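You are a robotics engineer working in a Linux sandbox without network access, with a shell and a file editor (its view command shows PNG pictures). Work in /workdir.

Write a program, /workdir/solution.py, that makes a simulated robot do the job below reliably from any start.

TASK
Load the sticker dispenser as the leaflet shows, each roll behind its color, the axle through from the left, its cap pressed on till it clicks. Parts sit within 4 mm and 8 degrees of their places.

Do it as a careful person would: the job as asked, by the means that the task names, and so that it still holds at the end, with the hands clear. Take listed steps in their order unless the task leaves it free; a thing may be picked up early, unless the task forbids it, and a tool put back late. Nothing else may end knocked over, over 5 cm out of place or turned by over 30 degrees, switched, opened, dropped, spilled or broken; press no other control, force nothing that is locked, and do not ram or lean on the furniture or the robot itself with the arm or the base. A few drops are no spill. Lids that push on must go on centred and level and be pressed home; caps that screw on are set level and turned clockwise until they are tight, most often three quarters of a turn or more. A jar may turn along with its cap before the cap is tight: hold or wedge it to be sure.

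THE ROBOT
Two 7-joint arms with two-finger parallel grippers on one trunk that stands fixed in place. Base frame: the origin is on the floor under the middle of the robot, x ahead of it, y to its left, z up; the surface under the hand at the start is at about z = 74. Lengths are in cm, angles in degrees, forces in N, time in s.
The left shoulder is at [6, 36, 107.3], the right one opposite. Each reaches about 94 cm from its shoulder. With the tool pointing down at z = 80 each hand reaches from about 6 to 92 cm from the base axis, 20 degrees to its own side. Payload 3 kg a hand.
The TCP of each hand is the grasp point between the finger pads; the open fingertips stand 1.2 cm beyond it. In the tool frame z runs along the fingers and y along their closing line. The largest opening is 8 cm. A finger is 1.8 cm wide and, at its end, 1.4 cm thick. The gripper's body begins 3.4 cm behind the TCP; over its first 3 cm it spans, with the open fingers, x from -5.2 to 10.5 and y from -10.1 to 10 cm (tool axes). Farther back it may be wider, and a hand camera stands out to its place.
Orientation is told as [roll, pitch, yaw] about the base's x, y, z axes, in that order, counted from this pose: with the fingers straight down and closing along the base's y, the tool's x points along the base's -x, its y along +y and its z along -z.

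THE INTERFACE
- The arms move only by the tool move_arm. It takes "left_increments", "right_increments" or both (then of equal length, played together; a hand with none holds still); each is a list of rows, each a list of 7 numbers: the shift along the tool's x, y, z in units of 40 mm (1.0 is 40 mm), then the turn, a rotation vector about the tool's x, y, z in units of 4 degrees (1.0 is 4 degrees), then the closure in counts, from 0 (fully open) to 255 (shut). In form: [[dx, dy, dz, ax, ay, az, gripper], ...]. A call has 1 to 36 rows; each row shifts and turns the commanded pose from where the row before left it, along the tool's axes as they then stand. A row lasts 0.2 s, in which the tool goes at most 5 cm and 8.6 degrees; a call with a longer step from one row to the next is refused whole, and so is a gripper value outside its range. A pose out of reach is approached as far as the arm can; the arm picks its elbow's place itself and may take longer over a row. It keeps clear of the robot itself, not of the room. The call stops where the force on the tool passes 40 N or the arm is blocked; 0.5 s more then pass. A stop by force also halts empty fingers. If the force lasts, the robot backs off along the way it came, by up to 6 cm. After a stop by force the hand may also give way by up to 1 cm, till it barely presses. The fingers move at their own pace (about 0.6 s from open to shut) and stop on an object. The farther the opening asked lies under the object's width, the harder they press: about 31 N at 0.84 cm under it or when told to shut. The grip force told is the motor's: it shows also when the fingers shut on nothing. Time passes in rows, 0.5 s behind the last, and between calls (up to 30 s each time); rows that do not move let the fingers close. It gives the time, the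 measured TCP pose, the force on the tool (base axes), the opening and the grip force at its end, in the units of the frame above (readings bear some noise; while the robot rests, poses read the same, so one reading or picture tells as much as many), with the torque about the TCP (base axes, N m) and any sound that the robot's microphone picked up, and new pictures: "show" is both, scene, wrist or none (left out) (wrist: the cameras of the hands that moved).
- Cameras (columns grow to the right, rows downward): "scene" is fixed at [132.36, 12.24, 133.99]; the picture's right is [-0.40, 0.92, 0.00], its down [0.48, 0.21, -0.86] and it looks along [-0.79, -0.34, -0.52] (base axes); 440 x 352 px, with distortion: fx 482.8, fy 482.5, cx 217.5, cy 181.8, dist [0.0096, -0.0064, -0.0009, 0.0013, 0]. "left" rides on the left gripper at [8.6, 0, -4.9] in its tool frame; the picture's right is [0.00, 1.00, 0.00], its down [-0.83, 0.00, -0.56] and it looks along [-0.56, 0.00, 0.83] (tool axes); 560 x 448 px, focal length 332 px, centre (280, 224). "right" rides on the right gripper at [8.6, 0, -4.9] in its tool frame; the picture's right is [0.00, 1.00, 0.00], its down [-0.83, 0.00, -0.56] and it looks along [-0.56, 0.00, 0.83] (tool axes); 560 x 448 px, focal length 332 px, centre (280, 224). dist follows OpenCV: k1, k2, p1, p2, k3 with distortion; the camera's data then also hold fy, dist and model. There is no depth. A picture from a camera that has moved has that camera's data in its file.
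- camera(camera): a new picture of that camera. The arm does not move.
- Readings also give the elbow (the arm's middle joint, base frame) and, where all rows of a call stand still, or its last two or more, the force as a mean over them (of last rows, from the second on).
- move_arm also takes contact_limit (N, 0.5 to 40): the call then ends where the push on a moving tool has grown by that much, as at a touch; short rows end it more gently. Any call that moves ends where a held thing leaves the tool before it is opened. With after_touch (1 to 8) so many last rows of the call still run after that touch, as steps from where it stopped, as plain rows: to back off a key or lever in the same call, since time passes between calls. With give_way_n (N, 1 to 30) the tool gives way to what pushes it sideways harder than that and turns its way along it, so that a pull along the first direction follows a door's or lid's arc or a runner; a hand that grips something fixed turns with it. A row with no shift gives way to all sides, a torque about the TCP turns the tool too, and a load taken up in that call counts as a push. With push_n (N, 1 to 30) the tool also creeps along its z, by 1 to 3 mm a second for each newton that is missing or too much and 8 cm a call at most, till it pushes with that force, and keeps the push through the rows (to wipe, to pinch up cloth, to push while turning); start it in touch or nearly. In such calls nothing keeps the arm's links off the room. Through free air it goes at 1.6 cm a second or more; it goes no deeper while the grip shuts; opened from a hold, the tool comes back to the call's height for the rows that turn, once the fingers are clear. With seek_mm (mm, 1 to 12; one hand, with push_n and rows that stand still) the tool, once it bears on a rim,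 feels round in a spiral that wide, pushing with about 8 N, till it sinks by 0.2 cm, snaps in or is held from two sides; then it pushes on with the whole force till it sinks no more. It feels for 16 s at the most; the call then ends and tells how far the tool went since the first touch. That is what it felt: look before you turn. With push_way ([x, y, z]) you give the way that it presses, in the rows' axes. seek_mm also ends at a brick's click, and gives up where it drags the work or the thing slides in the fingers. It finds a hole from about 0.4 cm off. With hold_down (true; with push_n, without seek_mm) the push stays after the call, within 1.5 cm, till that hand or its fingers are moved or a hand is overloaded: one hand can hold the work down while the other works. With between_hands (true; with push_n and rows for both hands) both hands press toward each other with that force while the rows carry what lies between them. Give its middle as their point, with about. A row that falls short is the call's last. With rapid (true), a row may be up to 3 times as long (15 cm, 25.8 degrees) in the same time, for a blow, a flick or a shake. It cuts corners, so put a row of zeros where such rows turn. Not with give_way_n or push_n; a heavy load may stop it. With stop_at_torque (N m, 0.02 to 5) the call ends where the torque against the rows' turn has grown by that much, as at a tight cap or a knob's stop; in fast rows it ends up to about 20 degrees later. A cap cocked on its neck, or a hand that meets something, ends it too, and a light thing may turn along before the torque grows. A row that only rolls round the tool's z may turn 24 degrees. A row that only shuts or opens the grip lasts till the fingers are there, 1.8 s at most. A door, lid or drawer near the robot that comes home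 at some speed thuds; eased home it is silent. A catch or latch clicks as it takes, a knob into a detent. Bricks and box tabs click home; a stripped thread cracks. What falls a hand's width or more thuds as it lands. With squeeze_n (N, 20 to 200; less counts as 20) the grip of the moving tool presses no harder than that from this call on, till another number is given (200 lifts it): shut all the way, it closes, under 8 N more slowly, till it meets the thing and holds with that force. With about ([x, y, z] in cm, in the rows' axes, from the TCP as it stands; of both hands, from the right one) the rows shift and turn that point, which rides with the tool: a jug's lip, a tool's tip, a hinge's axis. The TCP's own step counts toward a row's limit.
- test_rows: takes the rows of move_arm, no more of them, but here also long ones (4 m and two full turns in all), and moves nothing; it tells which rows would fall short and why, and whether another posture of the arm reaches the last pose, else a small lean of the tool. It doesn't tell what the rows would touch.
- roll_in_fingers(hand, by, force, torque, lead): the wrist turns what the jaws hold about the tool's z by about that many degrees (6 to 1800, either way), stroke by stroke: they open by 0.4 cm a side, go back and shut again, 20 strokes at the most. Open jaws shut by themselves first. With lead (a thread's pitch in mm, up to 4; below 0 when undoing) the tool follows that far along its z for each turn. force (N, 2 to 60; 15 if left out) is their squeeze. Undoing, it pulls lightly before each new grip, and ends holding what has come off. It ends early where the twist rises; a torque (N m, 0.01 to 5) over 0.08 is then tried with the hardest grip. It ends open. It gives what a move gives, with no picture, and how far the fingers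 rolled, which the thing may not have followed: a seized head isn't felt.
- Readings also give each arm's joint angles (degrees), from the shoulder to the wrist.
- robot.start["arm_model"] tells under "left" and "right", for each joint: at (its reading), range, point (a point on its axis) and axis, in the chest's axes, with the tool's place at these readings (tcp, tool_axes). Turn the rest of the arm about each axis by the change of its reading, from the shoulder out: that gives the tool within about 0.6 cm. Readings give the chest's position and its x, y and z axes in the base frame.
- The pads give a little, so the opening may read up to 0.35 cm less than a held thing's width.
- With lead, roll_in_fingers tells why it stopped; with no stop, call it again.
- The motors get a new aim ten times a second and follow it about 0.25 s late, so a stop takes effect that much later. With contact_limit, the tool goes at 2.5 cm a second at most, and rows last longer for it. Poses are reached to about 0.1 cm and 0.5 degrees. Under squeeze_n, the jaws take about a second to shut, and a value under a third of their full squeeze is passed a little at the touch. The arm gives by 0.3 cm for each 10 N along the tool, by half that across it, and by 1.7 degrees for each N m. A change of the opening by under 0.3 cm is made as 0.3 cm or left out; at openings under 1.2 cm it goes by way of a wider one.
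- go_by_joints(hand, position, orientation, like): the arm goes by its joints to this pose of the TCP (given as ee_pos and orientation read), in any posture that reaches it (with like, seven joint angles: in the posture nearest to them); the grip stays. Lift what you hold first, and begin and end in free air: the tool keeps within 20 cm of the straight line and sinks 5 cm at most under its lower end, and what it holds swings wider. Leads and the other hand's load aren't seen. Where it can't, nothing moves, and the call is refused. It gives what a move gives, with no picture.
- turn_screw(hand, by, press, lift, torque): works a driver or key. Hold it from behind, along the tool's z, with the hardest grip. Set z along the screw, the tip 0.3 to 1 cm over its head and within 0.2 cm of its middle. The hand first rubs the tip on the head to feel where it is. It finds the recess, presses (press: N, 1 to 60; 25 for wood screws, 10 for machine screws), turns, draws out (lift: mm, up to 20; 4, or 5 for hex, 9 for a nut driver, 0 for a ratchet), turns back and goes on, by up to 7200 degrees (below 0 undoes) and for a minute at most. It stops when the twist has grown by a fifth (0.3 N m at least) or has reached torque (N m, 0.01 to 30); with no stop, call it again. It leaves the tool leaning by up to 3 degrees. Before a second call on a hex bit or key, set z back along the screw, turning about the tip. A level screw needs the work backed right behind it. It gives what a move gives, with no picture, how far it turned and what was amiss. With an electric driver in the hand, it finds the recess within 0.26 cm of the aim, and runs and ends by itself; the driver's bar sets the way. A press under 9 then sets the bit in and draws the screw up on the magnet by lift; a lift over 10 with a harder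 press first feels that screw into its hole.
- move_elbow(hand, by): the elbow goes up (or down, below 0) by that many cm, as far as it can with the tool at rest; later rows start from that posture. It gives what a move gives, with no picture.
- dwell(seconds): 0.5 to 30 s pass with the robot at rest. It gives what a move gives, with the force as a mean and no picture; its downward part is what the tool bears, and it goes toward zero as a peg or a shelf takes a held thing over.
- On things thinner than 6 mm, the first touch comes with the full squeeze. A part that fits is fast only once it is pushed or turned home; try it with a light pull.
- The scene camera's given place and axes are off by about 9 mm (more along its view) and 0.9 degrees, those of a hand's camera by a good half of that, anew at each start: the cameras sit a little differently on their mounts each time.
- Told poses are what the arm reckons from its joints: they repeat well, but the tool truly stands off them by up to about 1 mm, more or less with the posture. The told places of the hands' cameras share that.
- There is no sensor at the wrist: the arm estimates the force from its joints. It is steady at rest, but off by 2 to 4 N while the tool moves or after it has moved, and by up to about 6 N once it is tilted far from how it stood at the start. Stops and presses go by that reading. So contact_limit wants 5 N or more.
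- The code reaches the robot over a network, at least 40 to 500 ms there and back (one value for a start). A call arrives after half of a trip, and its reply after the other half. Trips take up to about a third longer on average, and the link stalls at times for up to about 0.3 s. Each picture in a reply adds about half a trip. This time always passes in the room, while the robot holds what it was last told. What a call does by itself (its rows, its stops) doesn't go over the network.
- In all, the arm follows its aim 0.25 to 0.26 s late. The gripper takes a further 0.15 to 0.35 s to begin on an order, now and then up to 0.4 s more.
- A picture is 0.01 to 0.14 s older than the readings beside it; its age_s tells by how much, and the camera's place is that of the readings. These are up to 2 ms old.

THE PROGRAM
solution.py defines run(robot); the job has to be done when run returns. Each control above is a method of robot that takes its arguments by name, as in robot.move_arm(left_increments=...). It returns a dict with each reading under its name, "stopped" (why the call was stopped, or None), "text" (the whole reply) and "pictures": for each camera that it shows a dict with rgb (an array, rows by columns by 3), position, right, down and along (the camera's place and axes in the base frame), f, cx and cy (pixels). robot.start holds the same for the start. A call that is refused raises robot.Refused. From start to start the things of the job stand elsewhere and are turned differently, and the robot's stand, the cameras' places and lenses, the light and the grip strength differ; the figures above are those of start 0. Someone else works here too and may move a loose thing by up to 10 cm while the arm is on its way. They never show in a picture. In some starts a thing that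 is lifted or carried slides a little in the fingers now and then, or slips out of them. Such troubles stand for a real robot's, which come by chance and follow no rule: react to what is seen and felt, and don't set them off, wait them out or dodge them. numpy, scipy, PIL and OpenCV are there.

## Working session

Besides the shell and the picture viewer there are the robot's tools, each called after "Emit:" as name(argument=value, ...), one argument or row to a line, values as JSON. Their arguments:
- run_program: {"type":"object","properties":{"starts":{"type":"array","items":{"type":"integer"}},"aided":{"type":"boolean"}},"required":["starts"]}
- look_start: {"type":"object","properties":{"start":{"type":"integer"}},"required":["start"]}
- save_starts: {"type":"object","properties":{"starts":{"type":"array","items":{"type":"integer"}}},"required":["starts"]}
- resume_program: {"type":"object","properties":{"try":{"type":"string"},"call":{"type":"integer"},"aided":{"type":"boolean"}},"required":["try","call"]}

Start 0 reads:
time_s: 0.0
left_ee_pos: [60.27, 10.79, 98.47]
left_orientation: [0.0, 0.0, 0.1]
left_wrist_force: [0.0, 0.0, 0.0]
left_moment: [0.0, 0.0, 0.0]
left_finger_gap: 8.01
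left_grip_force: 0.1
left_joint angles: [19.3, 13.9, 5.9, 113.7, -1.8, 52.5, 26.2]
left_elbow: [20.4, 30.09, 136.0]
right_ee_pos: [45.34, -31.7, 108.01]
right_orientation: [0.0, 0.0, 0.2]
right_wrist_force: [0.0, 0.0, 0.0]
right_moment: [0.0, 0.0, 0.0]
right_finger_gap: 8.01
right_grip_force: 0.2
right_joint angles: [1.0, -27.3, 4.8, 144.7, 2.5, 62.5, 4.0]
right_elbow: [-1.19, -35.41, 139.2]
chest position: [-0.02, -0.0, 107.31]
chest axes: [[1.0, 0.0003, 0.0], [-0.0003, 1.0, 0.0], [0.0, 0.0, 1.0]]
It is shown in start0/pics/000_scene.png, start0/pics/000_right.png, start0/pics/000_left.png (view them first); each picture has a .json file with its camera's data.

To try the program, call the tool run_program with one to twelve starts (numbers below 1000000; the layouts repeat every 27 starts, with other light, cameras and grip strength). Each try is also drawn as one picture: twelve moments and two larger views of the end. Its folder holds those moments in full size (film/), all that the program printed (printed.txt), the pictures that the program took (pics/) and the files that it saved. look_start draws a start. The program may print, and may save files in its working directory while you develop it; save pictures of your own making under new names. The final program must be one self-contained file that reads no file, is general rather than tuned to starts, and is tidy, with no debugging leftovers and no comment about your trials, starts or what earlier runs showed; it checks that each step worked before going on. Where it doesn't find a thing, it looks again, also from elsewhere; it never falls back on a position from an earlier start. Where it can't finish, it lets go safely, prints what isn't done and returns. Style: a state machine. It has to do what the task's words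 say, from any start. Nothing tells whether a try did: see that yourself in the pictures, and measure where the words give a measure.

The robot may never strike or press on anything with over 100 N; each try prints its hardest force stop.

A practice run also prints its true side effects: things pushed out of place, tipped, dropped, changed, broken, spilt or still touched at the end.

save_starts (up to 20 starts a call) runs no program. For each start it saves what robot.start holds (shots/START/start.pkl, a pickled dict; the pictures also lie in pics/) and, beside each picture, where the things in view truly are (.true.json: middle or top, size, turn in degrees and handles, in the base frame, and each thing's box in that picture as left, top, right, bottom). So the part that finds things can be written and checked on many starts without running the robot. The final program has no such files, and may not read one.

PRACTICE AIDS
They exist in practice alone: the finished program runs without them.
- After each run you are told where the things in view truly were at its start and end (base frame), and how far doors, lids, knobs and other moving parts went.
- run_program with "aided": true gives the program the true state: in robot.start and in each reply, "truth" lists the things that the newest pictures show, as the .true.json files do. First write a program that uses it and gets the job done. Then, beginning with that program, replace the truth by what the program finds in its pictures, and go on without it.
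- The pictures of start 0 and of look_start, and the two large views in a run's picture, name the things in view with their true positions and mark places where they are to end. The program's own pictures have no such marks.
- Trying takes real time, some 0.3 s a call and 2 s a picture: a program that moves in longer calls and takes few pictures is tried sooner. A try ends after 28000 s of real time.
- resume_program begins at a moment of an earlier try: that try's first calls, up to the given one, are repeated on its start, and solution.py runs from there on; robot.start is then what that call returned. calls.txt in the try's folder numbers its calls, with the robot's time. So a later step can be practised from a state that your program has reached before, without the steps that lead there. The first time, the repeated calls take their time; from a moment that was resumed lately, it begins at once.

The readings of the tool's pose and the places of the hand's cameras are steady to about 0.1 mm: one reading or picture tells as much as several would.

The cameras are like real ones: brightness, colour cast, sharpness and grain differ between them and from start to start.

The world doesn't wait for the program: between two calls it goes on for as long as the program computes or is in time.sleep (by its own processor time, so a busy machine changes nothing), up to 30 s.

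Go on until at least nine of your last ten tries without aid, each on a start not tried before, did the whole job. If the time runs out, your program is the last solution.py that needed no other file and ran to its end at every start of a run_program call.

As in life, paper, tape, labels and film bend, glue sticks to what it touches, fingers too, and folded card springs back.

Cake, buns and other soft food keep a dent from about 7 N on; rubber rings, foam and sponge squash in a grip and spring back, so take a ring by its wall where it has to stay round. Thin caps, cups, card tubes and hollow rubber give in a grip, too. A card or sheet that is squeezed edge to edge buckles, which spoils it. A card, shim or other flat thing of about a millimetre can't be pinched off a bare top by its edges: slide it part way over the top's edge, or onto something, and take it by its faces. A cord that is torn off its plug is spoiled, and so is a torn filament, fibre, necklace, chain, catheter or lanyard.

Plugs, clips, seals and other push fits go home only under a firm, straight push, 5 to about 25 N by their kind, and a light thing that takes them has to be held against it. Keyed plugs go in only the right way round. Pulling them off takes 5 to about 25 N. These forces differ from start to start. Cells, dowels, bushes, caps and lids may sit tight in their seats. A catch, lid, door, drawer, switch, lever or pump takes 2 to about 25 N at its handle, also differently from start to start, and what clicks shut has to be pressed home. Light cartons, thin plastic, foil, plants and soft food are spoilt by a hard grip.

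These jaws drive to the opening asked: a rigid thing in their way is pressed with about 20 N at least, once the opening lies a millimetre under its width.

```bash
cd /workdir; ls -laR . | head -50; cat start0/pics/*.json
```

```text
.:
total 16
drwxr-xr-x  4 agent agent 4096 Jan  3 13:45 .
drwxr-xr-x 22 root  root  4096 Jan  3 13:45 ..
drwxr-xr-x  2 agent agent 4096 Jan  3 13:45 pics
drwxr-xr-x  3 agent agent 4096 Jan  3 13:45 start0

./pics:
total 8
drwxr-xr-x 2 agent agent 4096 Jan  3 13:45 .
drwxr-xr-x 4 agent agent 4096 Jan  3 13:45 ..

./start0:
total 12
drwxr-xr-x 3 agent agent 4096 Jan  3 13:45 .
drwxr-xr-x 4 agent agent 4096 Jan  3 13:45 ..
drwxr-xr-x 2 agent agent 4096 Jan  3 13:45 pics

./start0/pics:
total 1084
drwxr-xr-x 2 agent agent   4096 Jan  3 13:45 .
drwxr-xr-x 3 agent agent   4096 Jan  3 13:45 ..
-rw-r--r-- 1 agent agent    193 Jan  1  1970 000_left.json
-rw-r--r-- 1 agent agent 420356 Jan  1  1970 000_left.png
-rw-r--r-- 1 agent agent    193 Jan  1  1970 000_right.json
-rw-r--r-- 1 agent agent 424863 Jan  1  1970 000_right.png
-rw-r--r-- 1 agent agent    276 Jan  1  1970 000_scene.json
-rw-r--r-- 1 agent agent 241355 Jan  1  1970 000_scene.png
{"position": [51.74, 10.67, 103.2], "right": [0.0002, 1.0, -0.0006], "down": [0.8265, 0.0002, 0.5629], "along": [0.5629, -0.0007, -0.8265], "f": 332.4, "cx": 280.0, "cy": 224.0, "age_s": 0.045}{"position": [36.66, -31.72, 112.85], "right": [-0.0014, 1.0, -0.0014], "down": [0.8265, 0.002, 0.563], "along": [0.563, -0.0004, -0.8264], "f": 332.4, "cx": 280.0, "cy": 224.0, "age_s": 0.033}{"position": [132.36, 12.24, 133.99], "right": [-0.3962, 0.9182, 0.0], "down": [0.4754, 0.2051, -0.8556], "along": [-0.7856, -0.3389, -0.5177], "f": 482.8, "cx": 217.5, "cy": 181.8, "fy": 482.5, "dist": [0.0096, -0.0064, -0.0009, 0.0013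, 0], "model": "radial", "age_s": 0.028}
```

View /workdir/start0/pics/000_scene.png

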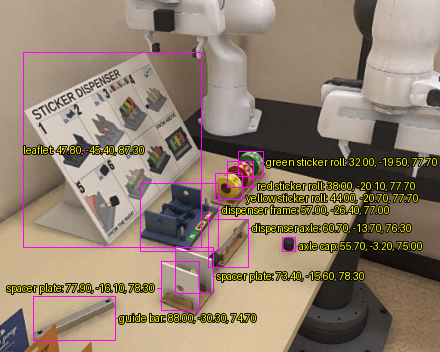

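View /workdir/start0/pics/000_left.png

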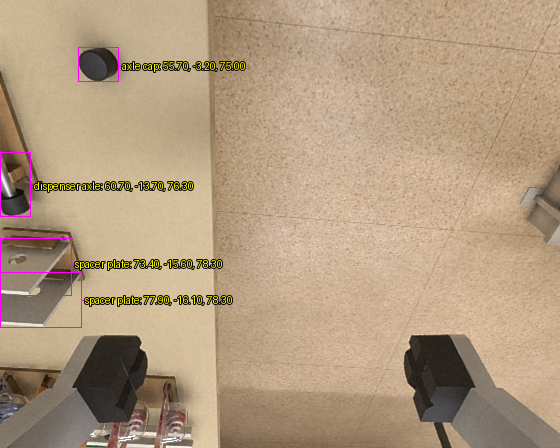

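View /workdir/start0/pics/000_right.png

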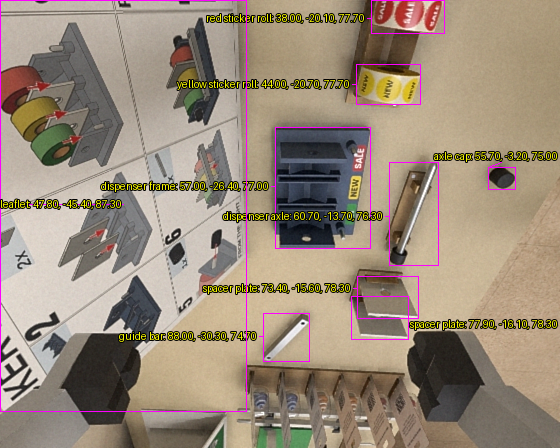

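Emit:
save_starts(
  starts=[0,1,2,3,4,5,6,7,8,9,10,11,12,13,14,15,16,17,18,19],
)

```text
shots/0: start.pkl, pics/000_scene.true.json, pics/000_right.true.json, pics/000_left.true.json
shots/1: start.pkl, pics/000_scene.true.json, pics/000_right.true.json, pics/000_left.true.json
shots/2: start.pkl, pics/000_scene.true.json, pics/000_right.true.json, pics/000_left.true.json
shots/3: start.pkl, pics/000_scene.true.json, pics/000_right.true.json, pics/000_left.true.json
shots/4: start.pkl, pics/000_scene.true.json, pics/000_right.true.json, pics/000_left.true.json
shots/5: start.pkl, pics/000_scene.true.json, pics/000_right.true.json, pics/000_left.true.json
shots/6: start.pkl, pics/000_scene.true.json, pics/000_right.true.json, pics/000_left.true.json
shots/7: start.pkl, pics/000_scene.true.json, pics/000_right.true.json, pics/000_left.true.json
shots/8: start.pkl, pics/000_scene.true.json, pics/000_right.true.json, pics/000_left.true.json
shots/9: start.pkl, pics/000_scene.true.json, pics/000_right.true.json, pics/000_left.true.json
shots/10: start.pkl, pics/000_scene.true.json, pics/000_right.true.json, pics/000_left.true.json
shots/11: start.pkl, pics/000_scene.true.json, pics/000_right.true.json, pics/000_left.true.json
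shots/12: start.pkl, pics/000_scene.true.json, pics/000_right.true.json, pics/000_left.true.json
shots/13: start.pkl, pics/000_scene.true.json, pics/000_right.true.json, pics/000_left.true.json
shots/14: start.pkl, pics/000_scene.true.json, pics/000_right.true.json, pics/000_left.true.json
shots/15: start.pkl, pics/000_scene.true.json, pics/000_right.true.json, pics/000_left.true.json
shots/16: start.pkl, pics/000_scene.true.json, pics/000_right.true.json, pics/000_left.true.json
shots/17: start.pkl, pics/000_scene.true.json, pics/000_right.true.json, pics/000_left.true.json
shots/18: start.pkl, pics/000_scene.true.json, pics/000_right.true.json, pics/000_left.true.json
shots/19: start.pkl, pics/000_scene.true.json, pics/000_right.true.json, pics/000_left.true.json
```

Emit:
save_starts(
  starts=[20,21,22,23,24,25,26,27,28,29],
)

```text
shots/20: start.pkl, pics/000_scene.true.json, pics/000_right.true.json, pics/000_left.true.json
shots/21: start.pkl, pics/000_scene.true.json, pics/000_right.true.json, pics/000_left.true.json
shots/22: start.pkl, pics/000_scene.true.json, pics/000_right.true.json, pics/000_left.true.json
shots/23: start.pkl, pics/000_scene.true.json, pics/000_right.true.json, pics/000_left.true.json
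shots/24: start.pkl, pics/000_scene.true.json, pics/000_right.true.json, pics/000_left.true.json
shots/25: start.pkl, pics/000_scene.true.json, pics/000_right.true.json, pics/000_left.true.json
shots/26: start.pkl, pics/000_scene.true.json, pics/000_right.true.json, pics/000_left.true.json
shots/27: start.pkl, pics/000_scene.true.json, pics/000_right.true.json, pics/000_left.true.json
shots/28: start.pkl, pics/000_scene.true.json, pics/000_right.true.json, pics/000_left.true.json
shots/29: start.pkl, pics/000_scene.true.json, pics/000_right.true.json, pics/000_left.true.json
```

```bash
cd /workdir; nproc; python3 -c "import cv2, scipy, numpy; print(cv2.__version__, scipy.__version__, numpy.__version__)"; python3 --version; cat shots/0/pics/000_right.true.json; echo; cat shots/0/pics/000_scene.true.json; python3 -c "
import pickle
d=pickle.load(open('shots/0/start.pkl','rb'))
for k,v in d.items():
    if k=='pictures':
        for c,p in v.items(): print(c,{a:(b.shape if hasattr(b,'shape') and a=='rgb' else b) for a,b in p.items()})
    else: print(k,repr(v))
"
```

```text
2
4.12.0 1.16.1 2.3.5
Python 3.13.15
{"time_s": 0.0, "things": [{"name": "dispenser frame", "centre": [57.0, -26.4, 77.0], "size": [15.0, 11.0, 6.0], "yaw": 179.0, "tilt": 0, "foot_top_z": [74.0, 80.0], "box": [275, 127, 370, 248]}, {"name": "green sticker roll", "centre": [32.0, -19.5, 77.7], "size": [5.7, 5.7, 2.5], "yaw": -41.0, "tilt": 90, "foot_top_z": [74.9, 80.6]}, {"name": "yellow sticker roll", "centre": [44.0, -20.7, 77.7], "size": [5.7, 5.7, 2.5], "yaw": -41.0, "tilt": 90, "foot_top_z": [74.9, 80.6], "box": [356, 64, 420, 104]}, {"name": "red sticker roll", "centre": [38.0, -20.1, 77.7], "size": [5.7, 5.7, 2.5], "yaw": -40.0, "tilt": 90, "foot_top_z": [74.9, 80.6], "box": [371, 0, 444, 33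]}, {"name": "spacer plate", "centre": [77.9, -16.1, 78.3], "size": [0.4, 7.0, 7.4], "yaw": 174.0, "tilt": 0, "foot_top_z": [74.6, 82.0], "box": [351, 296, 408, 339]}, {"name": "spacer plate", "centre": [73.4, -15.6, 78.3], "size": [0.4, 7.0, 7.4], "yaw": 174.0, "tilt": 0, "foot_top_z": [74.6, 82.0], "box": [357, 276, 418, 318]}, {"name": "dispenser axle", "centre": [60.7, -13.7, 76.3], "size": [2.2, 2.2, 15.3], "yaw": -96.0, "tilt": 90, "foot_top_z": [75.0, 77.6], "box": [389, 162, 438, 265]}, {"name": "guide bar", "centre": [88.0, -30.3, 74.7], "size": [13.2, 1.4, 1.4], "yaw": 149.0, "tilt": 0, "foot_top_z": [74.0, 75.4], "box": [263, 313, 309, 361]}, {"name": "axle cap", "centre": [55.7, -3.2, 75.0], "size": [2.2, 2.2, 2.0], "yaw": 83.0, "tilt": 0, "foot_top_z": [74.0, 76.0], "box": [488, 167, 515, 189]}, {"name": "leaflet", "centre": [47.8, -45.4, 87.3], "size": [42.0, 19.3, 26.5], "yaw": 178.0, "tilt": 0, "foot_top_z": [74.0, 100.5], "box": [0, 0, 246, 411]}]}
{"time_s": 0.0, "things": [{"name": "dispenser frame", "centre": [57.0, -26.4, 77.0], "size": [15.0, 11.0, 6.0], "yaw": 179.0, "tilt": 0, "foot_top_z": [74.0, 80.0], "box": [140, 183, 218, 251]}, {"name": "green sticker roll", "centre": [32.0, -19.5, 77.7], "size": [5.7, 5.7, 2.5], "yaw": -41.0, "tilt": 90, "foot_top_z": [74.9, 80.6], "box": [238, 151, 263, 176]}, {"name": "yellow sticker roll", "centre": [44.0, -20.7, 77.7], "size": [5.7, 5.7, 2.5], "yaw": -41.0, "tilt": 90, "foot_top_z": [74.9, 80.6], "box": [215, 173, 242, 199]}, {"name": "red sticker roll", "centre": [38.0, -20.1, 77.7], "size": [5.7, 5.7, 2.5], "yaw": -40.0, "tilt": 90, "foot_top_z": [74.9, 80.6], "box": [227, 161, 253, 187]}, {"name": "spacer plate", "centre": [77.9, -16.1, 78.3], "size": [0.4, 7.0, 7.4], "yaw": 174.0, "tilt": 0, "foot_top_z":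 [74.6, 82.0], "box": [161, 261, 199, 310]}, {"name": "spacer plate", "centre": [73.4, -15.6, 78.3], "size": [0.4, 7.0, 7.4], "yaw": 174.0, "tilt": 0, "foot_top_z": [74.6, 82.0], "box": [175, 247, 213, 293]}, {"name": "dispenser axle", "centre": [60.7, -13.7, 76.3], "size": [2.2, 2.2, 15.3], "yaw": -96.0, "tilt": 90, "foot_top_z": [75.0, 77.6], "box": [208, 219, 248, 267]}, {"name": "guide bar", "centre": [88.0, -30.3, 74.7], "size": [13.2, 1.4, 1.4], "yaw": 149.0, "tilt": 0, "foot_top_z": [74.0, 75.4], "box": [33, 296, 115, 340]}, {"name": "axle cap", "centre": [55.7, -3.2, 75.0], "size": [2.2, 2.2, 2.0], "yaw": 83.0, "tilt": 0, "foot_top_z": [74.0, 76.0], "box": [282, 237, 295, 251]}, {"name": "leaflet", "centre": [47.8, -45.4, 87.3], "size": [42.0, 19.3, 26.5], "yaw": 178.0, "tilt": 0, "foot_top_z": [74.0, 100.5], "box": [23, 52, 201, 247]}]}stopped None
text 'time_s: 0.0\nleft_ee_pos: [60.27, 10.79, 98.47]\nleft_orientation: [0.0, 0.0, 0.1]\nleft_wrist_force: [0.0, 0.0, 0.0]\nleft_moment: [0.0, 0.0, 0.0]\nleft_finger_gap: 8.01\nleft_grip_force: 0.1\nleft_joint angles: [19.3, 13.9, 5.9, 113.7, -1.8, 52.5, 26.2]\nleft_elbow: [20.4, 30.09, 136.0]\nright_ee_pos: [45.34, -31.7, 108.01]\nright_orientation: [0.0, 0.0, 0.2]\nright_wrist_force: [0.0, 0.0, 0.0]\nright_moment: [0.0, 0.0, 0.0]\nright_finger_gap: 8.01\nright_grip_force: 0.2\nright_joint angles: [1.0, -27.3, 4.8, 144.7, 2.5, 62.5, 4.0]\nright_elbow: [-1.19, -35.41, 139.2]\nchest position: [-0.02, -0.0, 107.31]\nchest axes: [[1.0, 0.0003, 0.0], [-0.0003, 1.0, 0.0], [0.0, 0.0, 1.0]]'
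time_s 0.0
left_ee_pos [60.27, 10.79, 98.47]
left_orientation [0.0, 0.0, 0.1]
left_wrist_force [0.0, 0.0, 0.0]
left_moment [0.0, 0.0, 0.0]
left_finger_gap 8.01
left_grip_force 0.1
left_joint angles [19.3, 13.9, 5.9, 113.7, -1.8, 52.5, 26.2]
left_elbow [20.4, 30.09, 136.0]
right_ee_pos [45.34, -31.7, 108.01]
right_orientation [0.0, 0.0, 0.2]
right_wrist_force [0.0, 0.0, 0.0]
right_moment [0.0, 0.0, 0.0]
right_finger_gap 8.01
right_grip_force 0.2
right_joint angles [1.0, -27.3, 4.8, 144.7, 2.5, 62.5, 4.0]
right_elbow [-1.19, -35.41, 139.2]
chest position [-0.02, -0.0, 107.31]
chest axes [[1.0, 0.0003, 0.0], [-0.0003, 1.0, 0.0], [0.0, 0.0, 1.0]]
scene {'position': array([132.36,  12.24, 133.99]), 'right': array([-0.3962,  0.9182,  0.    ]), 'down': array([ 0.4754,  0.2051, -0.8556]), 'along': array([-0.7856, -0.3389, -0.5177]), 'f': 482.8, 'cx': 217.5, 'cy': 181.8, 'fy': 482.5, 'dist': array([ 0.0096, -0.0064, -0.0009,  0.0013,  0.    ]), 'model': 'radial', 'age_s': 0.028, 'rgb': (352, 440, 3)}
right {'position': array([ 36.66, -31.72, 112.85]), 'right': array([-0.0014,  1.    , -0.0014]), 'down': array([0.8265, 0.002 , 0.563 ]), 'along': array([ 5.630e-01, -4.000e-04, -8.264e-01]), 'f': 332.4, 'cx': 280.0, 'cy': 224.0, 'age_s': 0.033, 'rgb': (448, 560, 3)}
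left {'position': array([ 51.74,  10.67, 103.2 ]), 'right': array([ 2.e-04,  1.e+00, -6.e-04]), 'down': array([8.265e-01, 2.000e-04, 5.629e-01]), 'along': array([ 5.629e-01, -7.000e-04, -8.265e-01]), 'f': 332.4, 'cx': 280.0, 'cy': 224.0, 'age_s': 0.045, 'rgb': (448, 560, 3)}
arm_model {'left': {'at': [19.26, 13.91, 5.94, 113.68, -1.81, 52.52, 26.19], 'range': [[-164.0, 164.0], [-99.0, 99.0], [-164.0, 164.0], [6.0, 174.0], [-164.0, 164.0], [-33.0, 179.0], [-209.0, 119.0]], 'point': [[6.0, 36.0, 0.0], [6.0, 36.0, 0.0], [13.17, 33.49, 30.67], [20.41, 30.06, 28.7], [52.38, 14.67, 11.86], [52.38, 14.67, 11.86], [60.28, 10.8, 1.16]], 'axis': [[0.0, 0.0, -1.0], [0.3299, 0.944, 0.0], [-0.227, 0.0793, -0.9707], [0.423, 0.9058, -0.0249], [-0.7122, 0.3493, 0.6089], [0.4404, 0.8978, 0.0001], [0.0004, -0.0003, 1.0]], 'slides': [False, False, False, False, False, False, False], 'tcp': [60.27, 10.8, -8.84], 'tool_axes': [[-1.0, -0.001, 0.0004], [-0.001, 1.0, 0.0003], [-0.0004, 0.0003, -1.0]]}, 'right': {'at': [0.97, -27.27, 4.84, 144.74, 2.47, 62.49, 3.97], 'range': [[-164.0, 164.0], [-99.0, 99.0], [-164.0, 164.0], [6.0, 174.0], [-164.0, 164.0], [-33.0, 179.0], [-209.0, 119.0]], 'point': [[6.0, -36.0, 0.0], [6.0, -36.0, 0.0], [-8.48, -36.24, 28.09], [-1.18, -35.42, 31.85], [36.55, -32.35, 21.41], [36.55, -32.35, 21.41], [45.33, -31.72, 10.71]], 'axis': [[0.0, 0.0, 1.0], [-0.0169, 0.9999, 0.0], [-0.4582, -0.0077, 0.8888], [-0.0918, 0.995, -0.0387], [0.8845, 0.0637, -0.4622], [-0.072, 0.9974, -0.0004], [-0.0004, -0.0004, -1.0]], 'slides': [False, False, False, False, False, False, False], 'tcp': [45.32, -31.72, 0.71], 'tool_axes': [[-1.0, -0.0028, 0.0004], [-0.0028, 1.0, -0.0004], [-0.0004, -0.0004, -1.0]]}}
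```

```bash
cd /workdir; mkdir -p v; python3 -c "
import cv2, numpy as np
for g in range(3):
    ims=[cv2.imread(f'shots/{i}/pics/000_scene.png') for i in range(g*9,g*9+9)]
    ims=[cv2.resize(i,(550,440)) for i in ims]
    for k,i in enumerate(ims): cv2.putText(i,str(g*9+k),(5,25),0,1,(0,0,255),2)
    cv2.imwrite(f'v/scene{g}.png',np.vstack([np.hstack(ims[r*3:r*3+3]) for r in range(3)]))
"
```

```text
(no output)
```

View /workdir/v/scene0.png

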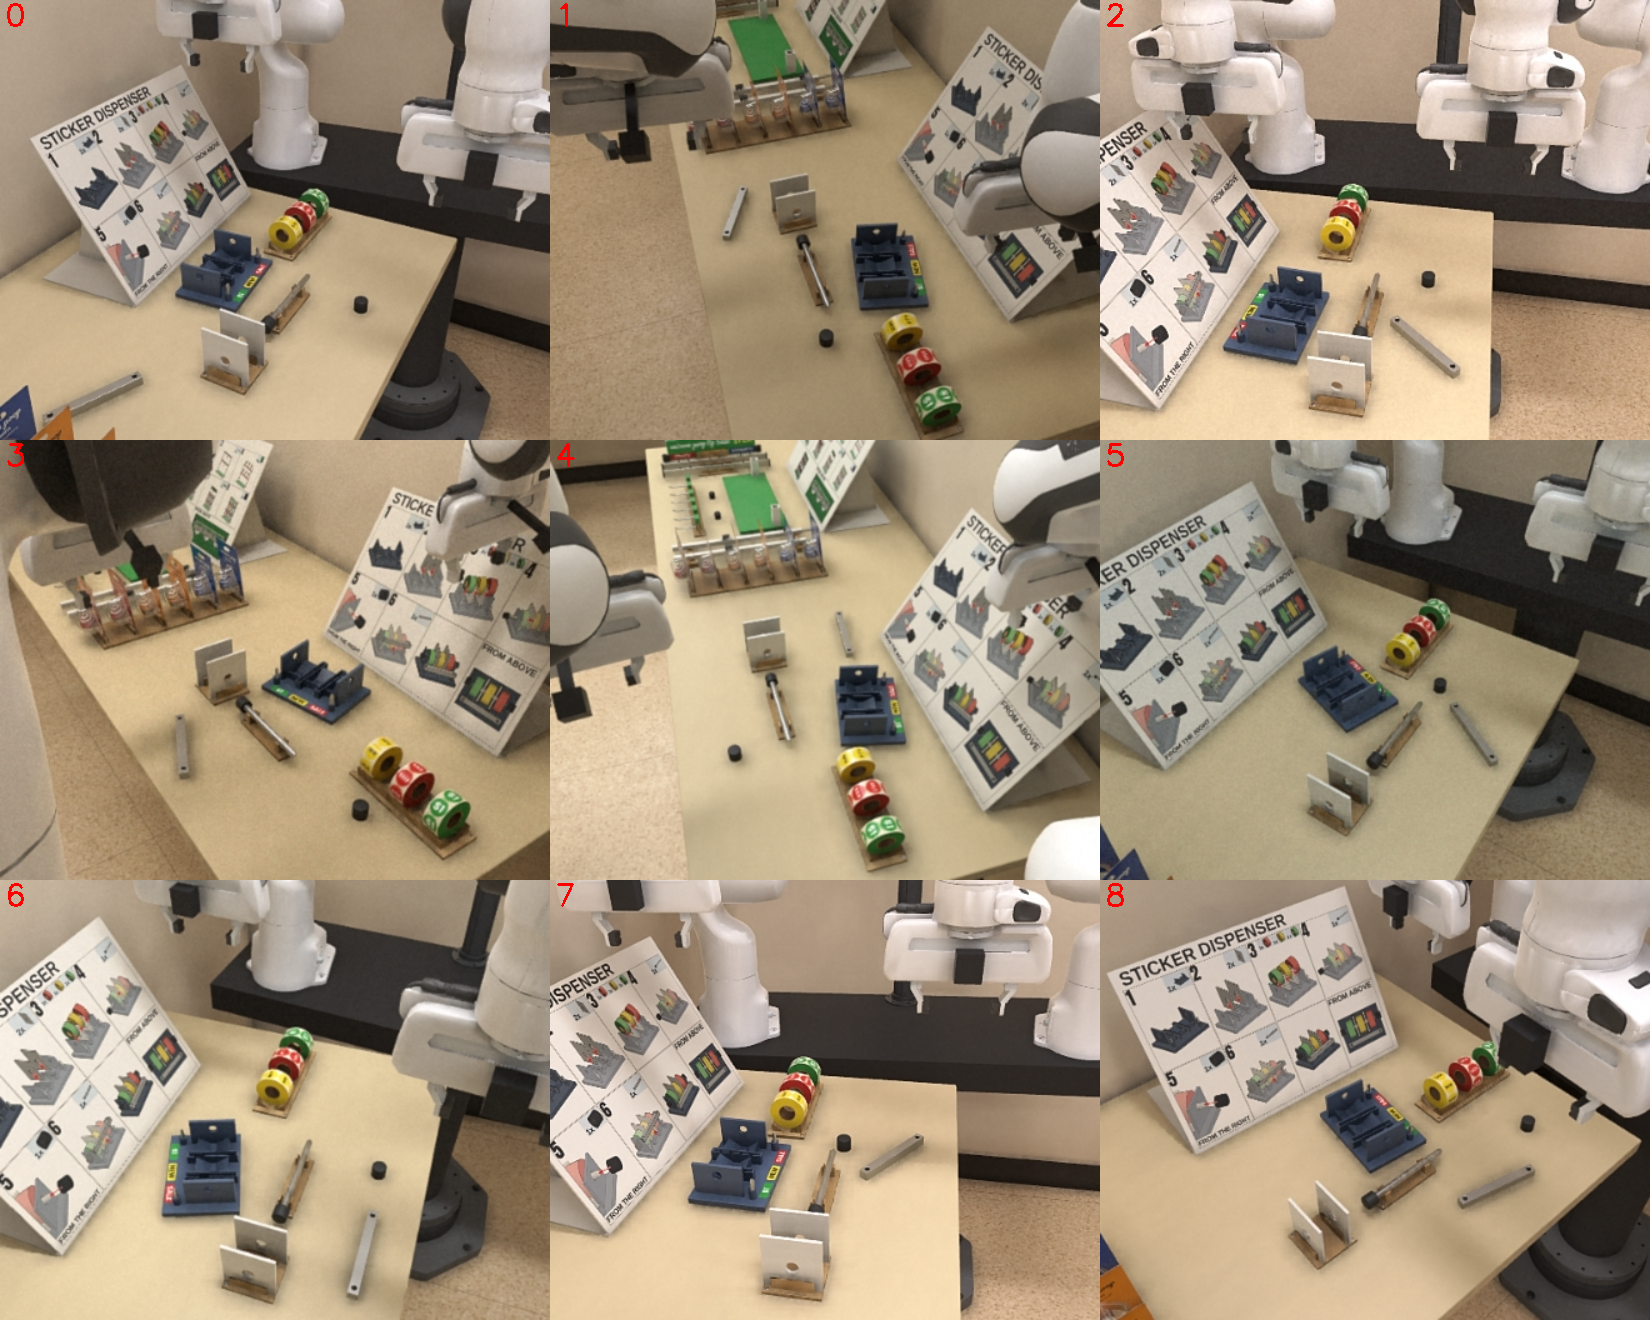

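View /workdir/v/scene1.png

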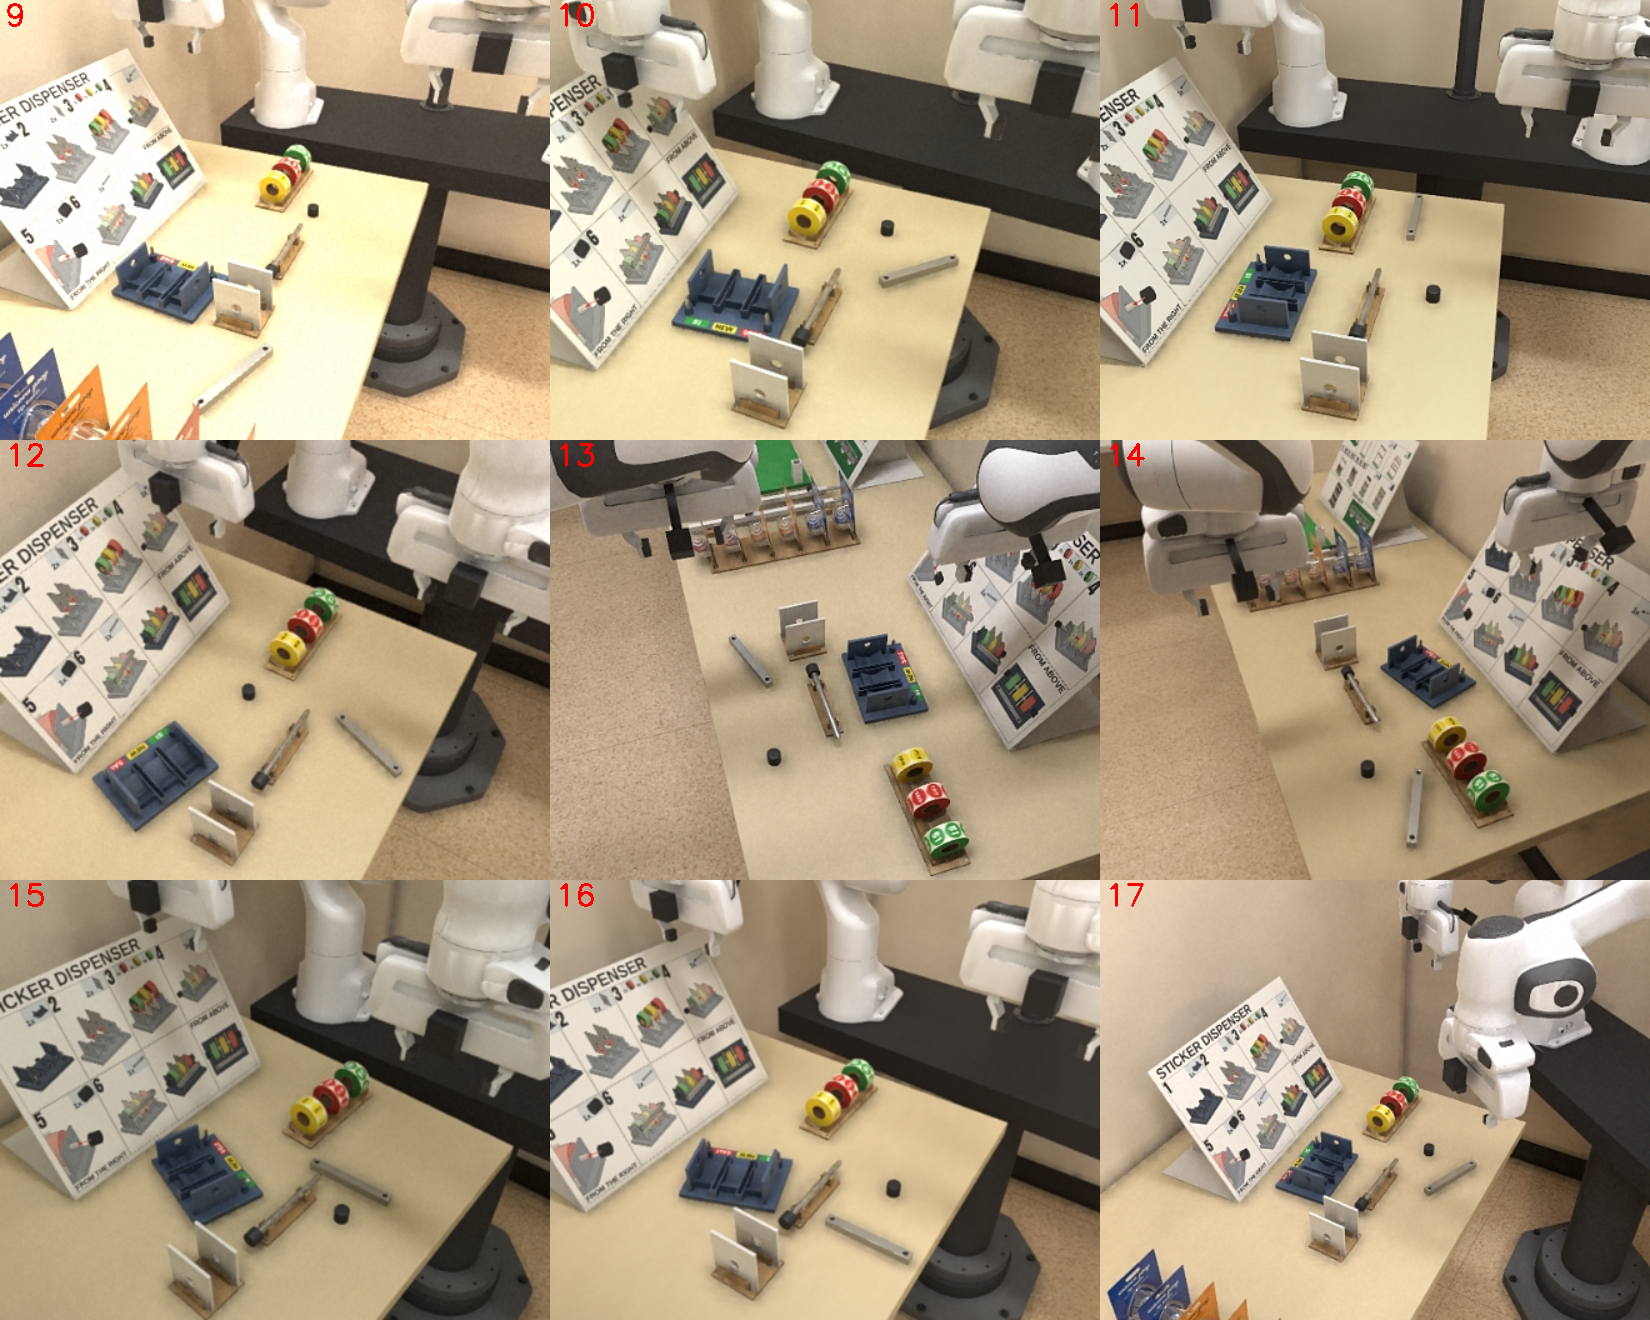

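View /workdir/v/scene2.png

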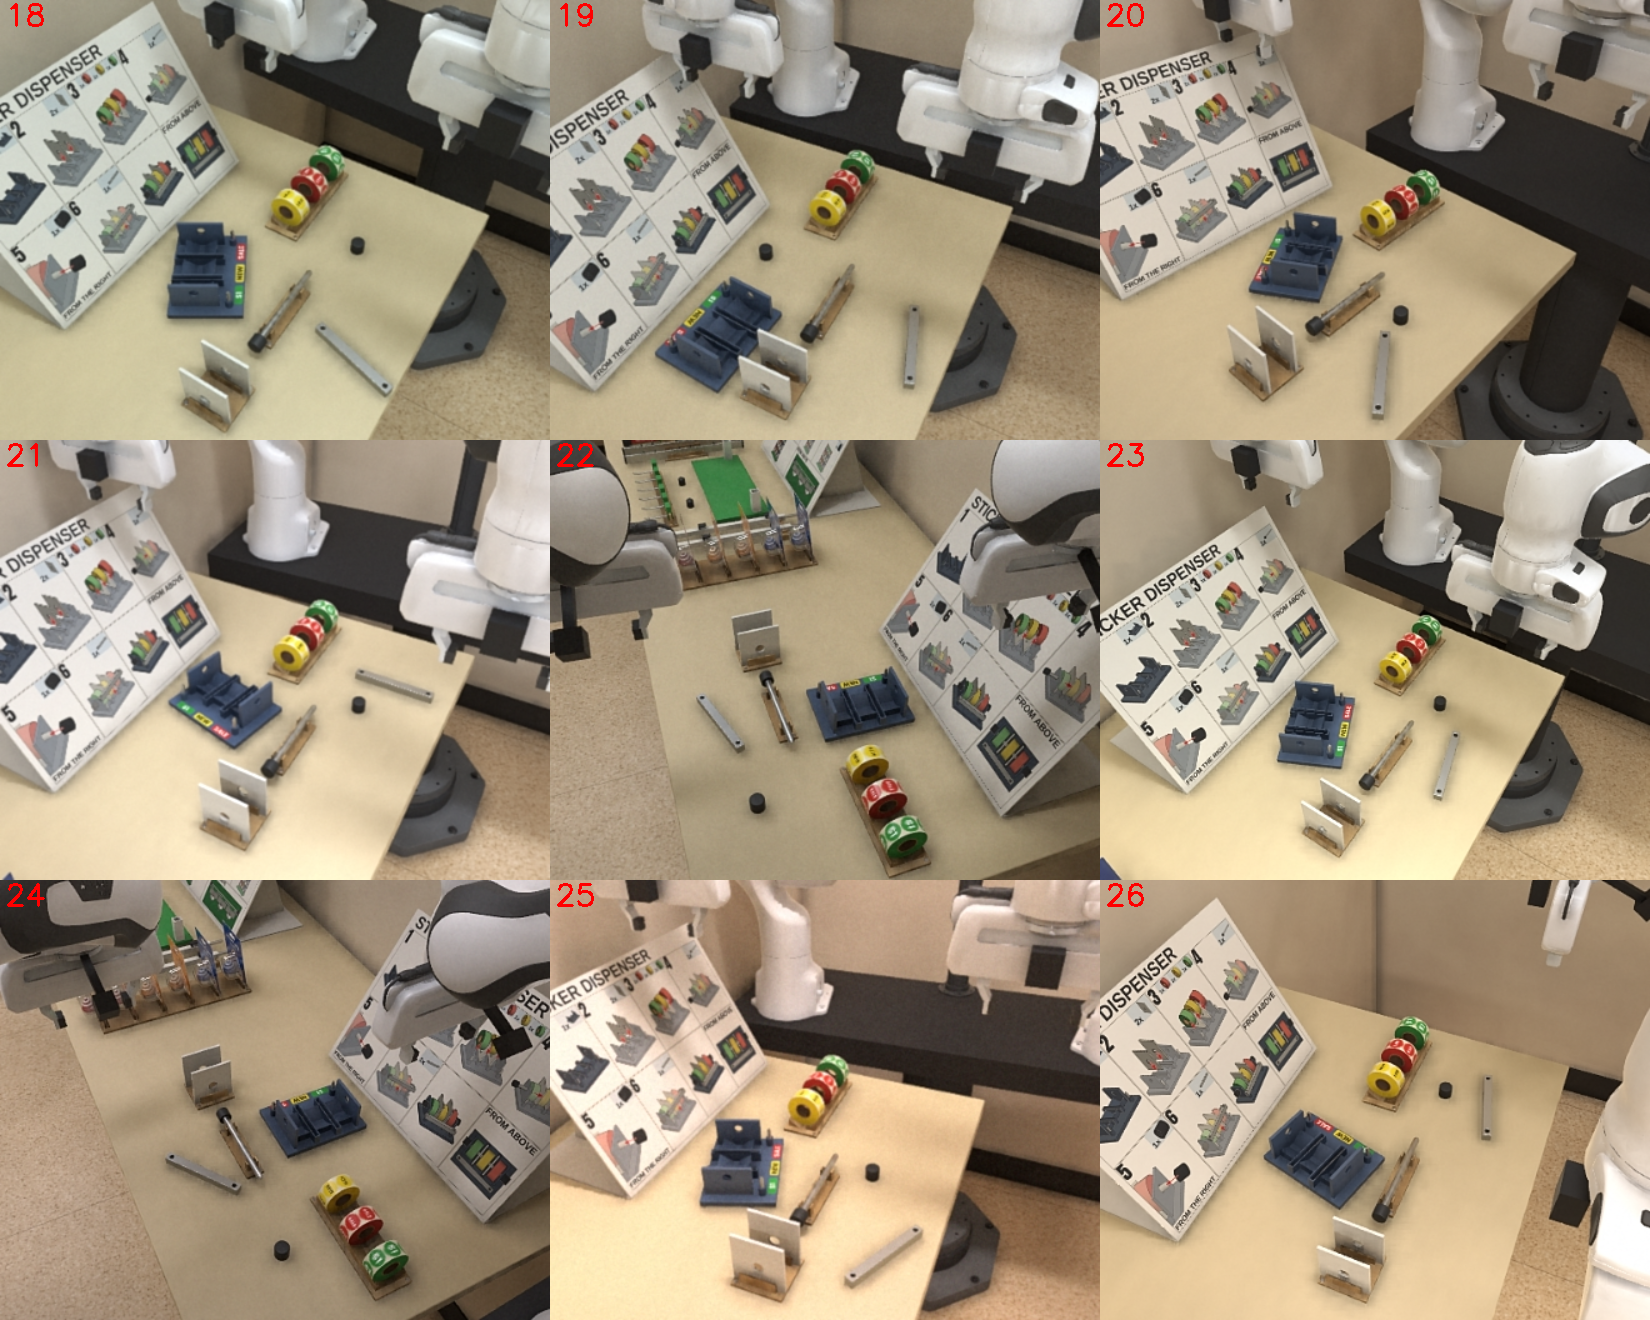

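```bash
cd /workdir; cat > tr.py <<'E'
import json,pickle
def truth(i):
    T={}
    for c in ['scene','right','left']:
        for t in json.load(open(f'shots/{i}/pics/000_{c}.true.json'))['things']:
            k=(t['name'],tuple(t['centre']))
            T[k]=t
    return list(T.values())
if __name__=='__main__':
  for i in range(30):
    d=pickle.load(open(f'shots/{i}/start.pkl','rb'))
    T=sorted(truth(i),key=lambda t:t['name'])
    print(i,' '.join(f"{t['name'].replace('dispenser ','').replace(' sticker roll','').replace('spacer ','').replace('axle cap','cap').replace('guide ','')[:5]}({t['centre'][0]:.0f},{t['centre'][1]:.0f}|{t['yaw']:.0f})" for t in T if 'yellow' not in t['name'] and 'green' not in t['name']), 'z',T[0]['foot_top_z'][0], 'L',[round(v) for v in d['left_ee_pos']],'R',[round(v) for v in d['right_ee_pos']])
E
python3 tr.py
```

```text
0 cap(56,-3|83) axle(61,-14|-96) frame(57,-26|179) bar(88,-30|149) leafl(48,-45|178) red(38,-20|-40) plate(78,-16|174) plate(73,-16|174) z 74.0 L [60, 11, 98] R [45, -32, 108]
1 cap(50,-2|68) axle(62,-3|-84) frame(61,-15|-8) bar(80,9|161) leafl(70,-38|-172) red(41,-14|-27) plate(80,-2|-174) plate(75,-2|-174) z 74.0 L [60, 16, 107] R [44, -26, 99]
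2 cap(48,-1|12) axle(57,-10|-94) frame(60,-23|-7) bar(63,-2|45) leafl(56,-41|174) red(34,-17|-38) plate(74,-12|176) plate(70,-12|176) z 74.0 L [53, 6, 99] R [50, -32, 100]
3 cap(39,-13|100) cherr(103,-1|176) cherr(103,-7|176) axle(59,-12|-94) frame(64,-26|-168) bar(65,-0|153) leafl(56,-47|177) red(37,-19|-37) plate(76,-14|176) plate(72,-13|176) z 74.0 L [66, 5, 102] R [47, -40, 99]
4 cap(55,-11|111) axle(61,-21|-97) frame(56,-35|-19) bar(76,-40|-14) leafl(51,-54|175) red(38,-27|-40) plate(78,-23|173) plate(74,-23|173) z 74.0 L [48, 4, 104] R [42, -53, 102]
5 cap(53,-8|167) axle(67,-9|-93) frame(62,-21|-113) bar(60,1|-128) leafl(68,-45|176) red(45,-16|-37) plate(84,-10|177) plate(80,-10|177) z 74.0 L [54, 12, 104] R [49, -31, 98]
6 cap(52,-1|92) cherr(101,6|-175) cherr(102,-0|-175) axle(60,-11|-85) frame(63,-25|26) bar(66,2|6) leafl(63,-46|-177) red(38,-22|-28) plate(77,-10|-175) plate(72,-11|-175) z 74.0 L [67, 11, 105] R [41, -34, 102]
7 cap(47,-9|62) axle(58,-11|-94) frame(55,-23|175) bar(49,-2|-40) leafl(47,-43|169) red(36,-18|-37) plate(76,-13|176) plate(71,-12|176) z 74.0 L [48, 6, 99] R [48, -35, 107]
8 cap(36,-2|-59) axle(59,-5|-86) frame(57,-17|-92) bar(49,4|172) leafl(62,-40|-178) red(38,-15|-29) plate(77,-4|-176) plate(72,-4|-176) z 74.0 L [58, 13, 109] R [40, -28, 99]
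9 cap(46,-13|-44) axle(61,-12|-89) frame(75,-26|-92) bar(87,-8|-19) leafl(65,-47|-179) red(39,-21|-33) plate(78,-12|-179) plate(74,-13|-179) z 74.0 L [61, 13, 106] R [49, -39, 104]
10 cap(39,1|88) axle(61,-0|-85) frame(65,-11|101) bar(46,9|-40) leafl(63,-33|-173) red(40,-11|-29) plate(78,1|-175) plate(74,0|-175) z 74.0 L [60, 23, 108] R [58, -27, 99]
11 cap(64,5|70) axle(69,-4|-89) frame(71,-19|4) bar(44,-2|-176) leafl(66,-39|179) red(48,-13|-33) plate(87,-4|-179) plate(82,-4|-179) z 74.0 L [57, 20, 100] R [48, -34, 105]
12 cap(59,-18|-151) axle(65,-7|-87) frame(78,-20|-13) bar(57,3|72) leafl(65,-41|-176) red(44,-16|-31) plate(82,-6|-177) plate(78,-7|-177) z 74.0 L [52, 10, 104] R [54, -30, 101]
13 cap(49,6|-59) axle(56,-4|-88) frame(59,-15|-2) bar(70,6|-160) leafl(62,-38|-178) red(35,-13|-32) plate(74,-4|-178) plate(69,-4|-178) z 74.0 L [63, 13, 108] R [53, -26, 103]
14 cap(44,-2|106) axle(59,-8|-91) frame(61,-22|15) bar(35,-6|-32) leafl(56,-42|177) red(37,-16|-35) plate(77,-9|179) plate(72,-8|179) z 74.0 L [57, 11, 102] R [46, -32, 104]
15 cap(52,-3|57) axle(57,-9|-93) frame(59,-23|-109) bar(46,-6|-88) leafl(52,-44|178) red(35,-17|-37) plate(74,-11|177) plate(70,-11|177) z 74.0 L [48, 6, 102] R [48, -37, 106]
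16 cap(51,3|109) axle(60,-6|-86) frame(64,-18|-65) bar(62,5|-85) leafl(61,-41|-179) red(39,-16|-30) plate(77,-5|-176) plate(73,-6|-176) z 74.0 L [49, 17, 107] R [50, -38, 104]
17 cap(55,-3|22) axle(69,3|-52) frame(79,-6|43) bar(55,6|-164) red(57,-17|4) plate(83,14|-142) plate(80,11|-142) z 74.0 L [59, 17, 103] R [46, -26, 107]
18 cap(51,2|99) axle(68,1|-85) frame(69,-12|-143) bar(68,12|-102) leafl(68,-34|-176) red(47,-10|-29) plate(85,2|-175) plate(81,1|-175) z 74.0 L [60, 20, 109] R [50, -21, 100]
19 cap(51,-21|166) axle(56,-8|-92) frame(67,-20|-7) bar(57,6|16) leafl(60,-38|175) red(34,-15|-36) plate(73,-9|178) plate(69,-9|178) z 74.0 L [51, 8, 101] R [44, -31, 100]
20 cap(53,-9|-57) axle(57,-16|-90) frame(56,-28|31) bar(63,-4|37) leafl(57,-50|177) red(35,-24|-34) plate(74,-16|180) plate(70,-16|180) z 74.0 L [41, 5, 108] R [46, -48, 103]
21 cap(49,-1|101) axle(61,-7|-93) frame(58,-20|75) bar(42,2|87) leafl(62,-42|177) red(39,-15|-36) plate(78,-8|177) plate(74,-8|177) z 74.0 L [66, 17, 103] R [50, -42, 103]
22 cap(46,-6|124) axle(62,-12|-85) frame(61,-25|93) bar(63,-2|22) leafl(58,-45|-175) red(41,-22|-29) plate(80,-11|-175) plate(75,-11|-175) z 74.0 L [53, 9, 104] R [44, -39, 105]
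23 cap(46,-5|140) axle(61,-7|-89) frame(63,-20|-153) bar(57,2|-165) leafl(64,-40|-179) red(39,-16|-33) plate(78,-7|-179) plate(74,-7|-179) z 74.0 L [48, 5, 99] R [47, -39, 107]
24 apric(99,-14|178) apric(99,-20|178) cap(37,-11|-50) cherr(100,-2|178) cherr(99,-8|178) axle(56,-14|-92) frame(56,-28|87) bar(55,-6|-147) leafl(48,-49|-180) red(34,-22|-36) plate(73,-15|178) plate(69,-15|178) z 74.3 L [68, 1, 101] R [40, -34, 102]
25 cap(58,-2|-97) axle(65,-8|-93) frame(63,-21|-162) bar(73,4|-30) leafl(52,-41|175) red(42,-16|-37) plate(82,-10|177) plate(78,-10|177) z 74.0 L [59, 16, 105] R [52, -36, 107]
26 apric(70,49|-92) cap(68,-14|-125) cherr(58,49|-92) cherr(64,49|-92) axle(70,6|-2) frame(82,6|-16) bar(61,-13|-77) red(78,-16|54) plate(71,23|-92) plate(71,19|-92) z 74.3 L [46, 25, 104] R [57, -22, 102]
27 cap(56,-3|83) axle(61,-14|-96) frame(57,-26|179) bar(88,-30|149) leafl(48,-45|178) red(38,-20|-40) plate(78,-16|174) plate(73,-16|174) z 74.0 L [54, 3, 108] R [48, -48, 102]
28 cap(50,-2|68) axle(62,-3|-84) frame(61,-15|-8) bar(80,9|161) leafl(70,-38|-172) red(41,-14|-27) plate(80,-2|-174) plate(75,-2|-174) z 74.0 L [53, 16, 99] R [54, -32, 109]
29 cap(48,-1|12) cherr(101,0|176) axle(57,-10|-94) frame(60,-23|-7) bar(63,-2|45) leafl(56,-41|174) red(34,-17|-38) plate(74,-12|176) plate(70,-12|176) z 74.0 L [65, 4, 105] R [49, -30, 102]
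```

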